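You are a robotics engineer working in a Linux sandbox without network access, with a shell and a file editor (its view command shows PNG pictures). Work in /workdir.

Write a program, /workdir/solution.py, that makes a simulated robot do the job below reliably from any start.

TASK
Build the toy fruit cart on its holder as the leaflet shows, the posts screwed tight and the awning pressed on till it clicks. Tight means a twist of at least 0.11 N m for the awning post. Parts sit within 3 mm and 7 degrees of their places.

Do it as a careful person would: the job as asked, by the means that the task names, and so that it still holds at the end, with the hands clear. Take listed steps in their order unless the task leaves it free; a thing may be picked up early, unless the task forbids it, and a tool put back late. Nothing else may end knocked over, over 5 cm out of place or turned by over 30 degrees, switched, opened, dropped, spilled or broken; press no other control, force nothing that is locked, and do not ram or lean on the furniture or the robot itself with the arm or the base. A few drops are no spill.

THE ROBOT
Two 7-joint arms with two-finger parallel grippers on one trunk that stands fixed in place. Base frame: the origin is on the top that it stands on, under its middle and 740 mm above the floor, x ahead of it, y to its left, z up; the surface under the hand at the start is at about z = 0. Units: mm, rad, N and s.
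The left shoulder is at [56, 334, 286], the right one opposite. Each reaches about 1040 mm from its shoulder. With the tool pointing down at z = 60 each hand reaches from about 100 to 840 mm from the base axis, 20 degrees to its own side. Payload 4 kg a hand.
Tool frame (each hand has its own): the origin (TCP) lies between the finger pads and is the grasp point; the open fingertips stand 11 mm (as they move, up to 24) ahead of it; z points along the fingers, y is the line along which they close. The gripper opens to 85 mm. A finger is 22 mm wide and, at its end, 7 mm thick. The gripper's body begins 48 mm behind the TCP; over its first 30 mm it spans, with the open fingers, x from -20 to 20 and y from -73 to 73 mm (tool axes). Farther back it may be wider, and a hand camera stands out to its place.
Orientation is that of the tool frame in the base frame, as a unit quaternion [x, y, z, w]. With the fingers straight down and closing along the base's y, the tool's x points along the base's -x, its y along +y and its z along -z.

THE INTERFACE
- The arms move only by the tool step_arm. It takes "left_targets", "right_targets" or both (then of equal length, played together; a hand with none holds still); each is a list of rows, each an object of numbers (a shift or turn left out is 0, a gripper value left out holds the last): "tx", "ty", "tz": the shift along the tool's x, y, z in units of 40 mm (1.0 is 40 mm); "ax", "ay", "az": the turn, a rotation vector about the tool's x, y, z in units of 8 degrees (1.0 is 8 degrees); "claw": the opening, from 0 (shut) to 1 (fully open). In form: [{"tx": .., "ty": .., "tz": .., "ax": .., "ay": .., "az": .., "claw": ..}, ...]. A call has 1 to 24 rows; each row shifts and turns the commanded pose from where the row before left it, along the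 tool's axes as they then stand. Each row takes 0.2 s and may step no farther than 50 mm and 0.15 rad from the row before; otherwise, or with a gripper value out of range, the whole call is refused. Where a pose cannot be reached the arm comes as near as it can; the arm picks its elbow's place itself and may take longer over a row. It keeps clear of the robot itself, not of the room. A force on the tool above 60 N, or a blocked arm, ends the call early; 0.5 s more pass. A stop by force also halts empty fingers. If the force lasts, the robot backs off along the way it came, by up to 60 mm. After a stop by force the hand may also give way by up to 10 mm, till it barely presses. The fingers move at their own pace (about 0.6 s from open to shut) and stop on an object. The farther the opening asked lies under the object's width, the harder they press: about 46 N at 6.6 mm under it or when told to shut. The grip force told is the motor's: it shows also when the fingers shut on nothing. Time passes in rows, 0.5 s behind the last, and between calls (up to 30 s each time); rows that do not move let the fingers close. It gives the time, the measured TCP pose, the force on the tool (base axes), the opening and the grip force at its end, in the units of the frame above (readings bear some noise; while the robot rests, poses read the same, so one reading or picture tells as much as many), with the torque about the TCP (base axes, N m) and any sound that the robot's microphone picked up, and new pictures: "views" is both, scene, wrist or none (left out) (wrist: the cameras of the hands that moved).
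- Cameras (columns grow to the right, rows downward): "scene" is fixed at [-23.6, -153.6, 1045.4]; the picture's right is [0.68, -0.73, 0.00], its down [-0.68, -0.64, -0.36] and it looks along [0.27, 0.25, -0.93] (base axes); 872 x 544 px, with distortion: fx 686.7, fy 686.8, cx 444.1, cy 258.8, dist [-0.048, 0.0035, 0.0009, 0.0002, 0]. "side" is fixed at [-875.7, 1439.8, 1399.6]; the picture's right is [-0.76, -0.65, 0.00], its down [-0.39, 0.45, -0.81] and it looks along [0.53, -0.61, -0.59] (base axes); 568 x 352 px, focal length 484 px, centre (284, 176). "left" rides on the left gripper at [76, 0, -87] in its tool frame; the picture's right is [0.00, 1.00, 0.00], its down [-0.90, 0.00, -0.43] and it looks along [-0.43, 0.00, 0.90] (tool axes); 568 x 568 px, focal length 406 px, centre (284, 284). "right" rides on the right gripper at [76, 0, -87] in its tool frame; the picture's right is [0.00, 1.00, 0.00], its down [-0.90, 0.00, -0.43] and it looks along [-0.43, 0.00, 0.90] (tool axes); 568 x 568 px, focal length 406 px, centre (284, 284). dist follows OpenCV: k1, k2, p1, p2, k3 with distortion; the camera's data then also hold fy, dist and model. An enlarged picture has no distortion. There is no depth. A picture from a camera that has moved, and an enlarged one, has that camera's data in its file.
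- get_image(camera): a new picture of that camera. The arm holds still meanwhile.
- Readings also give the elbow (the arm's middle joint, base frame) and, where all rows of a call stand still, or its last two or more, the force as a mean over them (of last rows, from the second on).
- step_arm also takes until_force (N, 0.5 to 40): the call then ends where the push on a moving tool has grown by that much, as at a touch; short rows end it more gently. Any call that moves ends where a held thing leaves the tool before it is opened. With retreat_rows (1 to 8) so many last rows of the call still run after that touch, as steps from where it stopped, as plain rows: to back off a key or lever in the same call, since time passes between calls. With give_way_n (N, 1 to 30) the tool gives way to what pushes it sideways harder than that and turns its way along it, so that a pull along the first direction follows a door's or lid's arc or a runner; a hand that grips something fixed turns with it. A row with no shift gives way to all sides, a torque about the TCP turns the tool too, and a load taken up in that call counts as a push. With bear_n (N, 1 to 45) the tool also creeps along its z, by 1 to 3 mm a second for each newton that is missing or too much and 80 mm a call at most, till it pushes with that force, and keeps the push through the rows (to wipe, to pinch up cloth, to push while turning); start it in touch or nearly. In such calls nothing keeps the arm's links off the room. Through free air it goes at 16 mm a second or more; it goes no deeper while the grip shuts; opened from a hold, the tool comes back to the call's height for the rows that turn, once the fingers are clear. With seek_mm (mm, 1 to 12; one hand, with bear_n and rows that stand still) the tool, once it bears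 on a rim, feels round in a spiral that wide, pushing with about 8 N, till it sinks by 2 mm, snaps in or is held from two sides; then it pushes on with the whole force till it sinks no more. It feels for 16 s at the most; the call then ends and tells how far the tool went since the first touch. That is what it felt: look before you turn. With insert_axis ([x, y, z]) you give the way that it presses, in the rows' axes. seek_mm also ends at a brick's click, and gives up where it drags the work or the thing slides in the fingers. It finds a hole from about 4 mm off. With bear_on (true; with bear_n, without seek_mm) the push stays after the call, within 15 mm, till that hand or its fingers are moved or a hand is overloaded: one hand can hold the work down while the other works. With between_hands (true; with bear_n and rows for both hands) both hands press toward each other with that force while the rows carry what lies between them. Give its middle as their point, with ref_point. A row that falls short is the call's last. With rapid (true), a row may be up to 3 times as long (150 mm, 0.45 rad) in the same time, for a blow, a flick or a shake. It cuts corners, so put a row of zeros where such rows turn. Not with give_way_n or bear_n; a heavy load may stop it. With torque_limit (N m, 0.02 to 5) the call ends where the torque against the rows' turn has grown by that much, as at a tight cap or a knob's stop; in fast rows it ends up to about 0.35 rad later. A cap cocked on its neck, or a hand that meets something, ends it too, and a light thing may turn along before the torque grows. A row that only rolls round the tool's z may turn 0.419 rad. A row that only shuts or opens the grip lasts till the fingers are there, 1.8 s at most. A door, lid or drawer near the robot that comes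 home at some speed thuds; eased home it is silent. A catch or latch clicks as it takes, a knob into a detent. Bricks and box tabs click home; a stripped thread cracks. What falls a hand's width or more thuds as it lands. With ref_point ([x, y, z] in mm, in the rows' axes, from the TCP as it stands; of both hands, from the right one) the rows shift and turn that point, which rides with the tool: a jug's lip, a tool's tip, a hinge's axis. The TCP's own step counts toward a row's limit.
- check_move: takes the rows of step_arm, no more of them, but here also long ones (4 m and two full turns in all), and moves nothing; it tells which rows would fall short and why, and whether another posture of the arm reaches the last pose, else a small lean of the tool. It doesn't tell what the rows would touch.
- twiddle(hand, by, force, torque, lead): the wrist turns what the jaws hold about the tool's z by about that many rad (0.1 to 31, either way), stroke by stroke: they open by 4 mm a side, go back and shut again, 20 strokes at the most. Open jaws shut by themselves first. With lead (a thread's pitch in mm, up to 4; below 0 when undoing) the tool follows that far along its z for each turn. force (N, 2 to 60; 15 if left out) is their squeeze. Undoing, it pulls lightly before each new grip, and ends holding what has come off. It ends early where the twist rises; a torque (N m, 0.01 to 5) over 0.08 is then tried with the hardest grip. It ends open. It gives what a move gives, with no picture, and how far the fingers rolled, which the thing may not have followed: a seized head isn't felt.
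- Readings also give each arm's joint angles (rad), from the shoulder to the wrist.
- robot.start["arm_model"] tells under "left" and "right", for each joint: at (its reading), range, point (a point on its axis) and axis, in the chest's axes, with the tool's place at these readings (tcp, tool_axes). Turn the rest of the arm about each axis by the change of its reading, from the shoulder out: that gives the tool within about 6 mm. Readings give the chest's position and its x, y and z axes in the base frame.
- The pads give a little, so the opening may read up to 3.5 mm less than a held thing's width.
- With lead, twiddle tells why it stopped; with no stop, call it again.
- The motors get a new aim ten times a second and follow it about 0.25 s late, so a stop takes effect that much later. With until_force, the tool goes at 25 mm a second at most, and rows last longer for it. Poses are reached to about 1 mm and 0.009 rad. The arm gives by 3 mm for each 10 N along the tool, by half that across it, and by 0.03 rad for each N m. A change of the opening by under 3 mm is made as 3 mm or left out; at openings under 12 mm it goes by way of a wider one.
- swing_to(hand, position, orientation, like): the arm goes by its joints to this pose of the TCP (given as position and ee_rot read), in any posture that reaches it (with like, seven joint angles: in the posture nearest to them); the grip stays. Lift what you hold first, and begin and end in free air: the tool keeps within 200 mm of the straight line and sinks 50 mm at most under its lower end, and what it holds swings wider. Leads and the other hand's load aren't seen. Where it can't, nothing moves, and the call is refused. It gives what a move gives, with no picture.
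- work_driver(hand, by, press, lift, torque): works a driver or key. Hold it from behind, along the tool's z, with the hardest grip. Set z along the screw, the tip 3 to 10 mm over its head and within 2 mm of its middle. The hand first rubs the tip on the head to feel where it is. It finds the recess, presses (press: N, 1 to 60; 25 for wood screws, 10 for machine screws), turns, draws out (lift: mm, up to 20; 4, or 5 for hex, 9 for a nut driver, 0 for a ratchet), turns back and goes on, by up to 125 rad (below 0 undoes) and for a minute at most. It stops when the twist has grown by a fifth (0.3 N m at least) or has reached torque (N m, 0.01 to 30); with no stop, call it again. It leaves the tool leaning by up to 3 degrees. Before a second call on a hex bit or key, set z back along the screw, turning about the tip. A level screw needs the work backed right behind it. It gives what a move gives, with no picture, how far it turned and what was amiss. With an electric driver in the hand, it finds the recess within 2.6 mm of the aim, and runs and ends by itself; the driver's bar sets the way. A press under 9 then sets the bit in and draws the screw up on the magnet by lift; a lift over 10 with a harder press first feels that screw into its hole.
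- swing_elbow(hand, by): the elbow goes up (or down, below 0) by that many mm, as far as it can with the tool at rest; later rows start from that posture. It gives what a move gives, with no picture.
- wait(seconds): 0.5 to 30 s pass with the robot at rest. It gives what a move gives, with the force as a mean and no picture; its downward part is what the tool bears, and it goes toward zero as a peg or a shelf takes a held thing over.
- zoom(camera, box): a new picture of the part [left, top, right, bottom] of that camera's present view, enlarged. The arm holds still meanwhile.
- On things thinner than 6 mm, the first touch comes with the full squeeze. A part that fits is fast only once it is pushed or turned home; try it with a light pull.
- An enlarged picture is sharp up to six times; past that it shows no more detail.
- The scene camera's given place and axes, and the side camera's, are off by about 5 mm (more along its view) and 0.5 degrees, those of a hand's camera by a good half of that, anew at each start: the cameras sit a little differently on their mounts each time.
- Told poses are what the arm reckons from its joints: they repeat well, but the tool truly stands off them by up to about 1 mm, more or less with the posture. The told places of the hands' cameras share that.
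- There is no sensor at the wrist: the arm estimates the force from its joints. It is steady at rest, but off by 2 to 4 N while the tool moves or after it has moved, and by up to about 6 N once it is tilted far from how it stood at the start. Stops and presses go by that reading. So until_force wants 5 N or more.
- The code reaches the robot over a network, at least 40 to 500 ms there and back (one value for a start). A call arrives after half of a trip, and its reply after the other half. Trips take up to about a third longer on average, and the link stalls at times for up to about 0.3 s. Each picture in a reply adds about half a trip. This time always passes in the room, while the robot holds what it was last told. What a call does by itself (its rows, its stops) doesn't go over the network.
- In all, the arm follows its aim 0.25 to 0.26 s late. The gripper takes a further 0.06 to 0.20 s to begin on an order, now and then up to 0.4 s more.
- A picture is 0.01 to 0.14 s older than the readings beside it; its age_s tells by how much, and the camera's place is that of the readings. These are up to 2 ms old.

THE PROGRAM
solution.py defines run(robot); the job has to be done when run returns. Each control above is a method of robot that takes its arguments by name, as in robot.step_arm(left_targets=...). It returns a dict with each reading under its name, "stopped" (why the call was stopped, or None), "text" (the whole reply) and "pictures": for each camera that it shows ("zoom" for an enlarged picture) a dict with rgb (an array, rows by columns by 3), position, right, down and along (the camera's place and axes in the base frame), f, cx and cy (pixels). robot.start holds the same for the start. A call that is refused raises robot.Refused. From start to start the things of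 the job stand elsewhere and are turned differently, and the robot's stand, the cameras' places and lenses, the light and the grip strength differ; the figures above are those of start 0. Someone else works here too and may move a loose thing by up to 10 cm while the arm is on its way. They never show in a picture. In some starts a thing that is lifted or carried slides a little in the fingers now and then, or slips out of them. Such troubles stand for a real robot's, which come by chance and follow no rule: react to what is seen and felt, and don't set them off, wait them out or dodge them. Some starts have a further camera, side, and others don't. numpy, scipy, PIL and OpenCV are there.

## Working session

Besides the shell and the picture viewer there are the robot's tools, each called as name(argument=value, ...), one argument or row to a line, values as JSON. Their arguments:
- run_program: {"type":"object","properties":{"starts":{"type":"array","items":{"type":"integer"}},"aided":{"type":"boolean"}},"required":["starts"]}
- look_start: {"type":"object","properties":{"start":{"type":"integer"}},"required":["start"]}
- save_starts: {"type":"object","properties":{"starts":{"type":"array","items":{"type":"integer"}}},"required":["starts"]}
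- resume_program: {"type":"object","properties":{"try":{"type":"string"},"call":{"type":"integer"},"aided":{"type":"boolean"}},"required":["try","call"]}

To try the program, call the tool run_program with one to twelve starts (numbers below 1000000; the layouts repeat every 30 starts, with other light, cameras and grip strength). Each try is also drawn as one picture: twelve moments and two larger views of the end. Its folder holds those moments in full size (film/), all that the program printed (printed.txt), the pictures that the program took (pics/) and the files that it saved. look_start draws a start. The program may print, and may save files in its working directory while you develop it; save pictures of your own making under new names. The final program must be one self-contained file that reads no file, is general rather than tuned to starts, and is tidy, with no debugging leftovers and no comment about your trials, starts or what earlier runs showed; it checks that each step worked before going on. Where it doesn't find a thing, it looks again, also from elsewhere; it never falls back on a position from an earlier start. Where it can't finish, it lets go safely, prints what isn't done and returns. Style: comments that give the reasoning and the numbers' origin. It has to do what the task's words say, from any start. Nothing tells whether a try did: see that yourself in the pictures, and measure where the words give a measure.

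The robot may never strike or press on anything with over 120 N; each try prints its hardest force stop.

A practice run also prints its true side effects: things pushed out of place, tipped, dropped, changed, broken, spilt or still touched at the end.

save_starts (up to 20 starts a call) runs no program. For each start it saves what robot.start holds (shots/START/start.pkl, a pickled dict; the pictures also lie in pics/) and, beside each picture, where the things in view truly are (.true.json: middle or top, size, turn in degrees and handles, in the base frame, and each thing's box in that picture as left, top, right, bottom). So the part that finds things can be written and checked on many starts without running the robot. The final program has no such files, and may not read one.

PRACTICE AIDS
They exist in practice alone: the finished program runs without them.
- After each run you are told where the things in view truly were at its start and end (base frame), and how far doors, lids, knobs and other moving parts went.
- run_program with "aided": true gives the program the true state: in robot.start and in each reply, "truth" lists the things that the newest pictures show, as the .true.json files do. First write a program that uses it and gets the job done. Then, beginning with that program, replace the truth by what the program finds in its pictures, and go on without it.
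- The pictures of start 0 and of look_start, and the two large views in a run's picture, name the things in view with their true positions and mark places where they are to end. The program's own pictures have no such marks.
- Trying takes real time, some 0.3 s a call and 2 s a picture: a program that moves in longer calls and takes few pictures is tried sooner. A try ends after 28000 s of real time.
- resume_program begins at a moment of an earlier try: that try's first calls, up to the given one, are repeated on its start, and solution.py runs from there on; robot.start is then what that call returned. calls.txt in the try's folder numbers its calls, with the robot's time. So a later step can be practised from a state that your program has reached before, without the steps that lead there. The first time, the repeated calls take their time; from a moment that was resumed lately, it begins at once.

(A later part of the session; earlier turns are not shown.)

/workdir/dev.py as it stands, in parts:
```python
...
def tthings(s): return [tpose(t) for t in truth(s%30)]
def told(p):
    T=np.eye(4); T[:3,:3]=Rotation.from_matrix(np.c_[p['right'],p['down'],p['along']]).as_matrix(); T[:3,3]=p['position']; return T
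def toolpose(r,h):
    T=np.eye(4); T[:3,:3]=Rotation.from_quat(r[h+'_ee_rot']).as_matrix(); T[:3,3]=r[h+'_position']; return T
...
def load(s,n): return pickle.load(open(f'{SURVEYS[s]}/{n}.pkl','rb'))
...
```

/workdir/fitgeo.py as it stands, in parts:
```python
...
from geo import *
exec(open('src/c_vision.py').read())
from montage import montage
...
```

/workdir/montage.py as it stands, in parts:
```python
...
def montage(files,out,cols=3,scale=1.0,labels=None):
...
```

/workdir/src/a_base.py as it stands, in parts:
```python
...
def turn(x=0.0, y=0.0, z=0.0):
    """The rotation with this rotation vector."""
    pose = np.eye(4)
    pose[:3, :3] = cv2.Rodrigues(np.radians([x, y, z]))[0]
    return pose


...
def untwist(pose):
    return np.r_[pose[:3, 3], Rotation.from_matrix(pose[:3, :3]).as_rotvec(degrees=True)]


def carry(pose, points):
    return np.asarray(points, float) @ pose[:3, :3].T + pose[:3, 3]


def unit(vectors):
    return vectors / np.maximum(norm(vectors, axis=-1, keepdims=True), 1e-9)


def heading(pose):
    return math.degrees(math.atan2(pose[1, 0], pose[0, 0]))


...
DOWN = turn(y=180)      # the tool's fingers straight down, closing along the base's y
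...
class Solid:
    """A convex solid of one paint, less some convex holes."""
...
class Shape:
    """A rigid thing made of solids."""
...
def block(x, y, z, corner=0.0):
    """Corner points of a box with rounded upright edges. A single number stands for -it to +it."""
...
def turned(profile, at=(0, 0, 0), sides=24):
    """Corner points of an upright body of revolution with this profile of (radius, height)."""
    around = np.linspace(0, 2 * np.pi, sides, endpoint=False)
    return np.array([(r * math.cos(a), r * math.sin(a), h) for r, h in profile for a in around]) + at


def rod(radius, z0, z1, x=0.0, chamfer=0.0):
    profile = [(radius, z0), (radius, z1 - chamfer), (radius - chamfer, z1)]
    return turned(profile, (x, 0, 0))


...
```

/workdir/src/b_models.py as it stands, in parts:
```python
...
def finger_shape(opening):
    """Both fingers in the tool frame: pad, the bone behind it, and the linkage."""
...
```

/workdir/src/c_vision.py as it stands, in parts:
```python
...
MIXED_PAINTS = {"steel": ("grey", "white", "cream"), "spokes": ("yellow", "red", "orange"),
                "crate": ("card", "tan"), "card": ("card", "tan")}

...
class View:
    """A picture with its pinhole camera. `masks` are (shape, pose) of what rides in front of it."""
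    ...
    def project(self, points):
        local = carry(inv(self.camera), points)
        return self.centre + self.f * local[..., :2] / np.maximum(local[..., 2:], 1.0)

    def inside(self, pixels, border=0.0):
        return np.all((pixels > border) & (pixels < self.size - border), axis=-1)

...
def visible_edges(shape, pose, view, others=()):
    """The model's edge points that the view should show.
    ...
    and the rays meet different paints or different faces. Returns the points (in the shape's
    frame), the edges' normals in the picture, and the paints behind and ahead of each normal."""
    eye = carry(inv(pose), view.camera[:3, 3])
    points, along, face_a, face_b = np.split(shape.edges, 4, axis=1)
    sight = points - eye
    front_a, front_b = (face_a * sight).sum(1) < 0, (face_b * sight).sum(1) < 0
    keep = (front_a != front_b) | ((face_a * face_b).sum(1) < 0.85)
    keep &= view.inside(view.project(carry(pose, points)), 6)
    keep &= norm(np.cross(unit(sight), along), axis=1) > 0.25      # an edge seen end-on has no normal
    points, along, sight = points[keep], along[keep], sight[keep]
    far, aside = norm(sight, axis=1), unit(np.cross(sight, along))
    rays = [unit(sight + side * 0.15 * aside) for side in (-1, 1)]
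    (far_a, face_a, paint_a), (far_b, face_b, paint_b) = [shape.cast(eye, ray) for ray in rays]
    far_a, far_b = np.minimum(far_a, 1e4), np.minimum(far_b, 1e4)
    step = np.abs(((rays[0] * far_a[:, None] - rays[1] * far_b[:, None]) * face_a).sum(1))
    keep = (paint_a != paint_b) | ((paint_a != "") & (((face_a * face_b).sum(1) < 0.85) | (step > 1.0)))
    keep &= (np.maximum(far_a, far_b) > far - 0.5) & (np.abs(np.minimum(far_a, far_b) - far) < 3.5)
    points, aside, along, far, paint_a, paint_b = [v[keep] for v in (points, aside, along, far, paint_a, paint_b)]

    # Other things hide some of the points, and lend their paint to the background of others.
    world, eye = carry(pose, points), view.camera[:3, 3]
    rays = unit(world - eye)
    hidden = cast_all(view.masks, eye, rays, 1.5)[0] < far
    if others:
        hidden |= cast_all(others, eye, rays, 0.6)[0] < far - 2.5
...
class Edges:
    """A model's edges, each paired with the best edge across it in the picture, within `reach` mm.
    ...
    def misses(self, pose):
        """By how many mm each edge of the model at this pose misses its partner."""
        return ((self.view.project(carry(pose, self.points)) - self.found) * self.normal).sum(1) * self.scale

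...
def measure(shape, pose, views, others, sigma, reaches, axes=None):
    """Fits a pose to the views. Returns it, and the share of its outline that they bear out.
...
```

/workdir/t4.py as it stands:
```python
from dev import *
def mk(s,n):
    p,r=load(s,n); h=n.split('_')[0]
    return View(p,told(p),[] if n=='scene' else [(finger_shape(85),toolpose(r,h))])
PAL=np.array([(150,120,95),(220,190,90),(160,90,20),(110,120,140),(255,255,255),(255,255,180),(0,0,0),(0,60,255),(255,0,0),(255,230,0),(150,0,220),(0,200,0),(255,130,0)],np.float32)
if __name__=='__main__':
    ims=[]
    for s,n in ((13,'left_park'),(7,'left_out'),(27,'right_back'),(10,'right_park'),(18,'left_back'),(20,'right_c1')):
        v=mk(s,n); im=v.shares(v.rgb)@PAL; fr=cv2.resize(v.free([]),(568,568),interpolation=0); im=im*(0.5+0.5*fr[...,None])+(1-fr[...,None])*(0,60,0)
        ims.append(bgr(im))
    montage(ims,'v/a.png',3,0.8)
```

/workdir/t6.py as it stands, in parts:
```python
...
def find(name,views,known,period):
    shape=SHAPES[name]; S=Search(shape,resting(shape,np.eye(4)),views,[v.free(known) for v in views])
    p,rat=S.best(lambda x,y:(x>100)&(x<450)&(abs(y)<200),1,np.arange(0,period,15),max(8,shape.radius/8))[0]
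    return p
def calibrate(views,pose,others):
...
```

```bash
cd /workdir && cat > t7.py <<'E'
from t6 import *
def score(shape,p,views,others):
    sets=[Edges(shape,p,v,others,1) for v in views]
    return sum((e.weight*np.exp(-(e.misses(p)/np.maximum(0.4,0.7*e.scale))**2)).sum() for e in sets)/max(1,sum(len(e.weight) for e in sets))
def draw(im,shape,p,v,others=(),z=1,o=(0,0)):
    e=Edges(shape,p,v,others,1); m=e.misses(p)
    for q,w,mm in zip(v.project(carry(p,e.points)),e.weight,m):
        cv2.circle(im,(int((q[0]-o[0])*z*16-8),int((q[1]-o[1])*z*16-8)),18,(0,255,0) if w>0.1 and abs(mm)<0.4 else (0,160,255) if w>0.1 else (255,0,255),-1,cv2.LINE_AA,4)
def crop(shape,p,v,others=(),size=500):
    q=v.project(carry(p,shape.corners)); a=np.clip(q.min(0)-12,0,v.size).astype(int); b=np.clip(q.max(0)+12,0,v.size).astype(int); z=size/(b-a).max()
    im=cv2.resize(bgr(v.rgb)[a[1]:b[1],a[0]:b[0]],None,fx=z,fy=z,interpolation=cv2.INTER_CUBIC); draw(im,shape,p,v,others,z,a); return im
if __name__=='__main__':
  ims=[]
  for s in map(int,sys.argv[1:]):
    T=tthings(s); others=[(SHAPES[n],P) for n,P in T if n=='wheels']; txt=''
    for h in ('left','right'):
        views=[mk(s,f'{h}_c{k}') for k in range(3)]
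        p=find('holder',views,others,180)
        if heading(p)>0: p=p@turn(z=180)
        x,pose,q=calibrate(views,p,others)
        S=(5,5,.2,.1,.1,5)
        sc=[score(SHAPES['holder'],measure(SHAPES['holder'],pose@turn(z=a),views,others,S,(1,))[0],views,others) for a in (0,180)]
        txt+=f' holder {sc[0]:.3f}/{sc[1]:.3f}'
        for n,P in T:
            if n not in('chassis','purple','green','orange'): continue
            for v in views:
                if not v.inside(v.project(carry(P,SHAPES[n].corners))).all(): continue
                f=[measure(SHAPES[n],P@turn(z=a),[v],[],S,(3,1.5,1)) for a in (0,180 if n=='chassis' else 90)]
                if f[0][1]==0: continue
                sc=[score(SHAPES[n],p,[v],[]) for p,_ in f]; txt+=f' {n} {sc[0]:.3f}/{sc[1]:.3f}'+('!!' if sc[1]>sc[0] else '')
    print(s,txt)
E
python3 t7.py 1 7 10 & python3 t7.py 18 20 27 13 > /tmp/o; wait; cat /tmp/o; ls runs/005_start0/*.pkl runs/007_start0/*pre* runs/007_start0/*hand* runs/008_start3/*pre* runs/008_start3/*hand.pkl | xargs -n1 basename | tr '\n' ' '; python3 -c "
import pickle;s=pickle.load(open('shots/0/start.pkl','rb'));print(s['arm_model']['left']);print([k for k in s])"
```

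```text
1  holder 0.305/0.285 purple 0.214/0.139 green 0.268/0.176 holder 0.356/0.337 purple 0.238/0.159 green 0.293/0.162
7  holder 0.344/0.326 chassis 0.381/0.348 purple 0.215/0.186 orange 0.218/0.140 orange 0.236/0.104 orange 0.237/0.111 green 0.357/0.360!! green 0.469/0.465 holder 0.319/0.306 chassis 0.325/0.306 purple 0.176/0.145 orange 0.193/0.085 orange 0.246/0.113 orange 0.267/0.122 green 0.472/0.467 green 0.471/0.372
10  holder 0.304/0.276 purple 0.264/0.192 purple 0.167/0.160 orange 0.285/0.235 green 0.232/0.153 holder 0.292/0.262 purple 0.111/0.172!! purple 0.246/0.190 orange 0.251/0.198 green 0.225/0.163
18  holder 0.303/0.283 chassis 0.369/0.337 orange 0.181/0.145 orange 0.248/0.150 orange 0.293/0.149 holder 0.260/0.245 chassis 0.293/0.278 orange 0.260/0.157 orange 0.234/0.162
20  holder 0.357/0.331 purple 0.176/0.094 purple 0.167/0.136 purple 0.239/0.158 green 0.288/0.166 green 0.284/0.193 holder 0.383/0.356 purple 0.255/0.147 purple 0.159/0.116 purple 0.179/0.102 green 0.306/0.152 green 0.267/0.162
27  holder 0.202/0.168 orange 0.164/0.122 holder 0.266/0.224 purple 0.161/0.176!! orange 0.292/0.176
13  holder 0.246/0.216 purple 0.262/0.153 purple 0.329/0.266 green 0.226/0.183 holder 0.229/0.203 purple 0.348/0.192 purple 0.297/0.194 green 0.220/0.129
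awning_a.pkl awning_b.pkl chassis_a.pkl chassis_b.pkl deck_a.pkl deck_b.pkl handle_a.pkl handle_b.pkl holder_a.pkl holder_b.pkl post_a.pkl post_b.pkl punnet_a.pkl punnet_b.pkl rest_a.pkl rest_b.pkl sign_a.pkl sign_b.pkl wheel_a.pkl wheel_b.pkl awning_hand.pkl awning_pre.pkl chassis_hand.pkl chassis_pre.pkl deck_hand.pkl deck_pre.pkl handle_hand.pkl handle_pre.pkl handle_pre.pkl handle_s0.pkl handle_s1.pkl handle_s2.pkl post_hand.pkl post_pre.pkl punnet_hand.pkl punnet_pre.pkl sign_hand.pkl sign_pre.pkl wheel_hand.pkl wheel_pre.pkl chassis_hand.pkl chassis_pre.pkl deck_hand.pkl deck_pre.pkl sign_hand.pkl sign_pre.pkl wheel_hand.pkl wheel_pre.pkl {'at': [-0.83671, 0.50143, -1.58109, 1.76313, 0.50876, 1.40674, 2.30488], 'range': [[-3.05433, 3.05433], [-2.19911, 2.19911], [-3.05433, 3.05433], [0.03491, 2.53073], [-3.05433, 3.05433], [-2.04204, 2.04204], [-3.05433, 3.05433]], 'point': [[60.0, 330.0, -128.3], [56.0, 333.6, 0.0], [119.0, 413.0, 184.5], [183.0, 483.9, 372.1], [317.0, 327.2, 341.2], [386.9, 249.5, 324.0], [386.8, 249.3, 156.5]], 'axis': [[0.0, 0.0, -1.0], [-0.7425, 0.6699, 0.0], [0.322, 0.3569, 0.8769], [0.595, 0.6442, -0.4806], [0.6613, -0.7323, -0.1628], [0.7422, 0.6702, -0.0001], [0.0003, -0.0004, -1.0]], 'slides': [False, False, False, False, False, False, False], 'tcp': [386.9, 249.3, 14.5], 'tool_axes': [[-1.0, -0.0005, -0.0003], [-0.0005, 1.0, -0.0004], [0.0003, -0.0004, -1.0]]}
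['stopped', 'text', 'clock', 'left_position', 'left_ee_rot', 'left_contact_force', 'left_ft_torque', 'left_gripper_width', 'left_gripper_force', 'left_joint angles', 'left_elbow', 'right_position', 'right_ee_rot', 'right_contact_force', 'right_ft_torque', 'right_gripper_width', 'right_gripper_force', 'right_joint angles', 'right_elbow', 'chest position', 'chest axes', 'pictures', 'arm_model']
```

```bash
cd /workdir && cat > t8.py <<'E'
from t7 import *
ims=[]
for run,s,f,n in (('008_start3',3,'chassis','chassis'),('008_start3',3,'wheel','wheels'),('008_start3',3,'deck','deck'),('008_start3',3,'sign','sign'),('007_start0',0,'handle','handle'),('007_start0',0,'awning','awning'),('007_start0',0,'post','post'),('007_start0',0,'punnet','orange')):
    p,r=pickle.load(open(f'runs/{run}/{f}_pre.pkl','rb'))
    h=min(('left','right'),key=lambda h:norm(r[h+'_position']-np.array(p['position'])))
    v=View(p,told(p),[(finger_shape(round(r[h+'_gripper_width'])),toolpose(r,h))])
    T=tthings(s); names=('orange','green','purple') if f=='punnet' else (n,)
    n,P=min([(m,P) for m,P in T if m in names],key=lambda t:norm(t[1][:2,3]-r[h+'_position'][:2]))
    oth=[(SHAPES[m],Q) for m,Q in T if Q is not P]
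    q,sh=measure(SHAPES[n],P,[v],oth,(5,5,5,.5,.5,5),(6,3,1.5,1,1))
    print(n,untwist(inv(P)@q),round(sh,2),round(score(SHAPES[n],q,[v],oth),2))
    ims.append(crop(SHAPES[n],q,v,oth,480))
montage(ims,'v/a.png',4,1)
E
python3 t8.py
```

```text
chassis [ 2.74  1.89  2.9  -0.02 -0.17  0.24] 0.89 0.42
wheels [-1.69  4.26  5.85  0.37 -0.   -0.19] 0.77 0.41
deck [-0.79  1.55 -0.59  0.2   0.07  0.55] 0.98 0.39
sign [ 3.37 -0.82  0.39 -0.07 -0.02  5.03] 0.32 0.06
handle [ 3.16  2.56 -0.52  0.07  0.46  0.09] 0.84 0.48
awning [-2.67 -2.47  2.18 -0.12  0.16 -0.12] 0.98 0.66
post [ 3.28 -2.84  2.92  0.22 -0.09 -1.94] 0.99 0.42
purple [-2.62 -2.2   4.6   0.07 -0.64  0.55] 0.75 0.36
```

View /workdir/v/a.png

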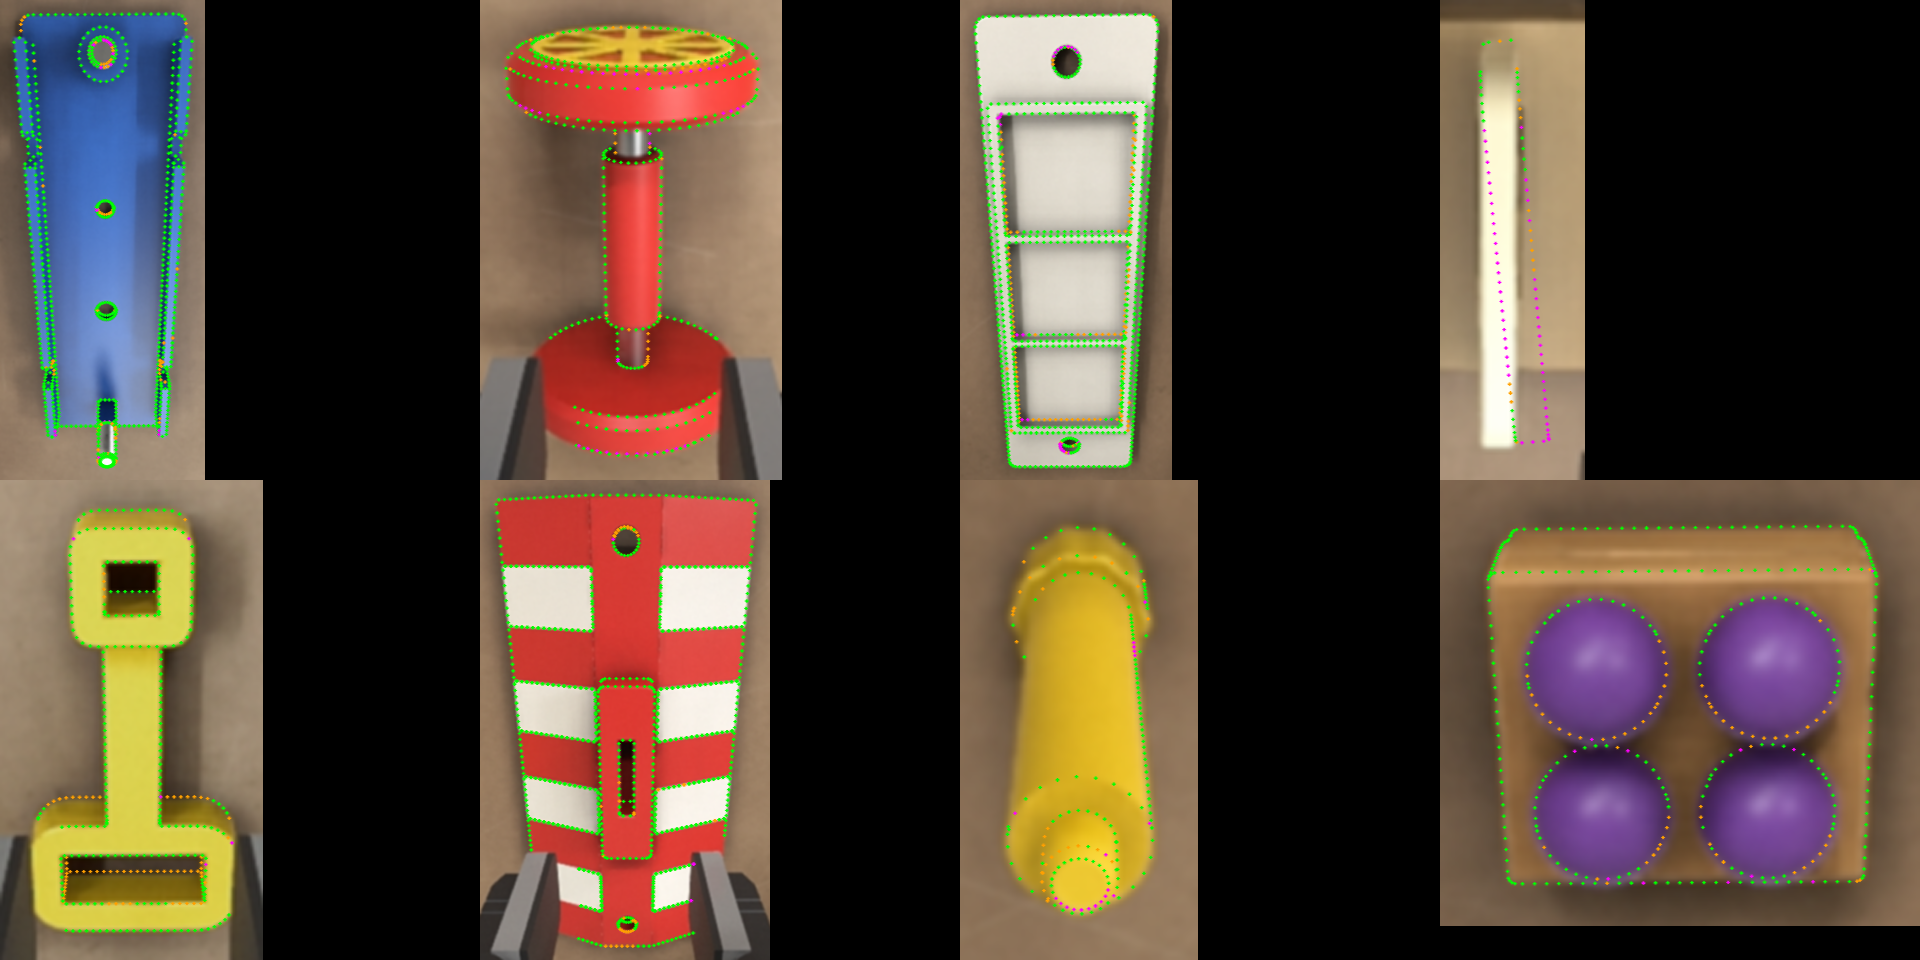

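```bash
cd /workdir && python3 - <<'E'
s=open('src/c_vision.py').read()
s=s.replace('''"crate": ("card", "tan"), "card"''','''"crate": ("card", "tan"), "cream": ("cream", "white"), "card"''')
s=s.replace('''    keep &= norm(np.cross(unit(sight), along), axis=1) > 0.25      # an edge seen end-on has no normal
    points, along, sight = points[keep], along[keep], sight[keep]
''','''    slant = norm(np.cross(unit(sight), along), axis=1)
    keep &= slant > 0.2                                             # an edge seen end-on has no normal
    points, along, sight, slant = points[keep], along[keep], sight[keep], slant[keep]
''')
s=s.replace("(np.abs(np.minimum(far_a, far_b) - far) < 3.5)","(np.abs(np.minimum(far_a, far_b) - far) < 3.2 / slant)")
open('src/c_vision.py','w').write(s)
E
cat > t9.py <<'E'
from t7 import *
P=[]
for s in range(30):
    st=pickle.load(open(f'shots/{s}/start.pkl','rb')); P.append(np.r_[st['left_position'],st['right_position'],heading(toolpose(st,'left')@DOWN),heading(toolpose(st,'right')@DOWN),toolpose(st,'left')[2,2],st['chest position']])
P=np.array(P); print(P.min(0),P.max(0))
M=Shape(Solid(rod(50,0,75),'grey'),Solid(block((-115,60),28,(75,112)),'grey'),Solid(np.r_[turned([(22,110)],(-5,0,0)),turned([(22,760)],(-215,0,0))],'grey'),Solid(rod(47,0,280)+(60,330,0),'grey'),Solid(rod(47,0,280)+(60,-330,0),'grey'),spacing=6)
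ims=[]
for s in (4,7,8,9,10,3):
    st=pickle.load(open(f'shots/{s}/start.pkl','rb')); p=st['pictures']['side']; v=View(p,told(p)); im=cv2.resize(bgr(p['rgb']),None,fx=1.1,fy=1.1)
    for q in v.project(visible_edges(M,np.eye(4),v)[0])*1.1: cv2.circle(im,(int(q[0]),int(q[1])),1,(0,255,0),-1)
    ims.append(im)
montage(ims,'v/a.png',3,1)
E
python3 t9.py
```

```text
[ 374.7   -34.8   243.4   368.1  -437.5   244.3    -0.11   -0.23   -1.     -0.2    -0.2   285.6 ] [542.7  459.9  352.1  526.2  -28.7  349.9    0.11   0.11  -1.     0.2    0.2  286.  ]
```

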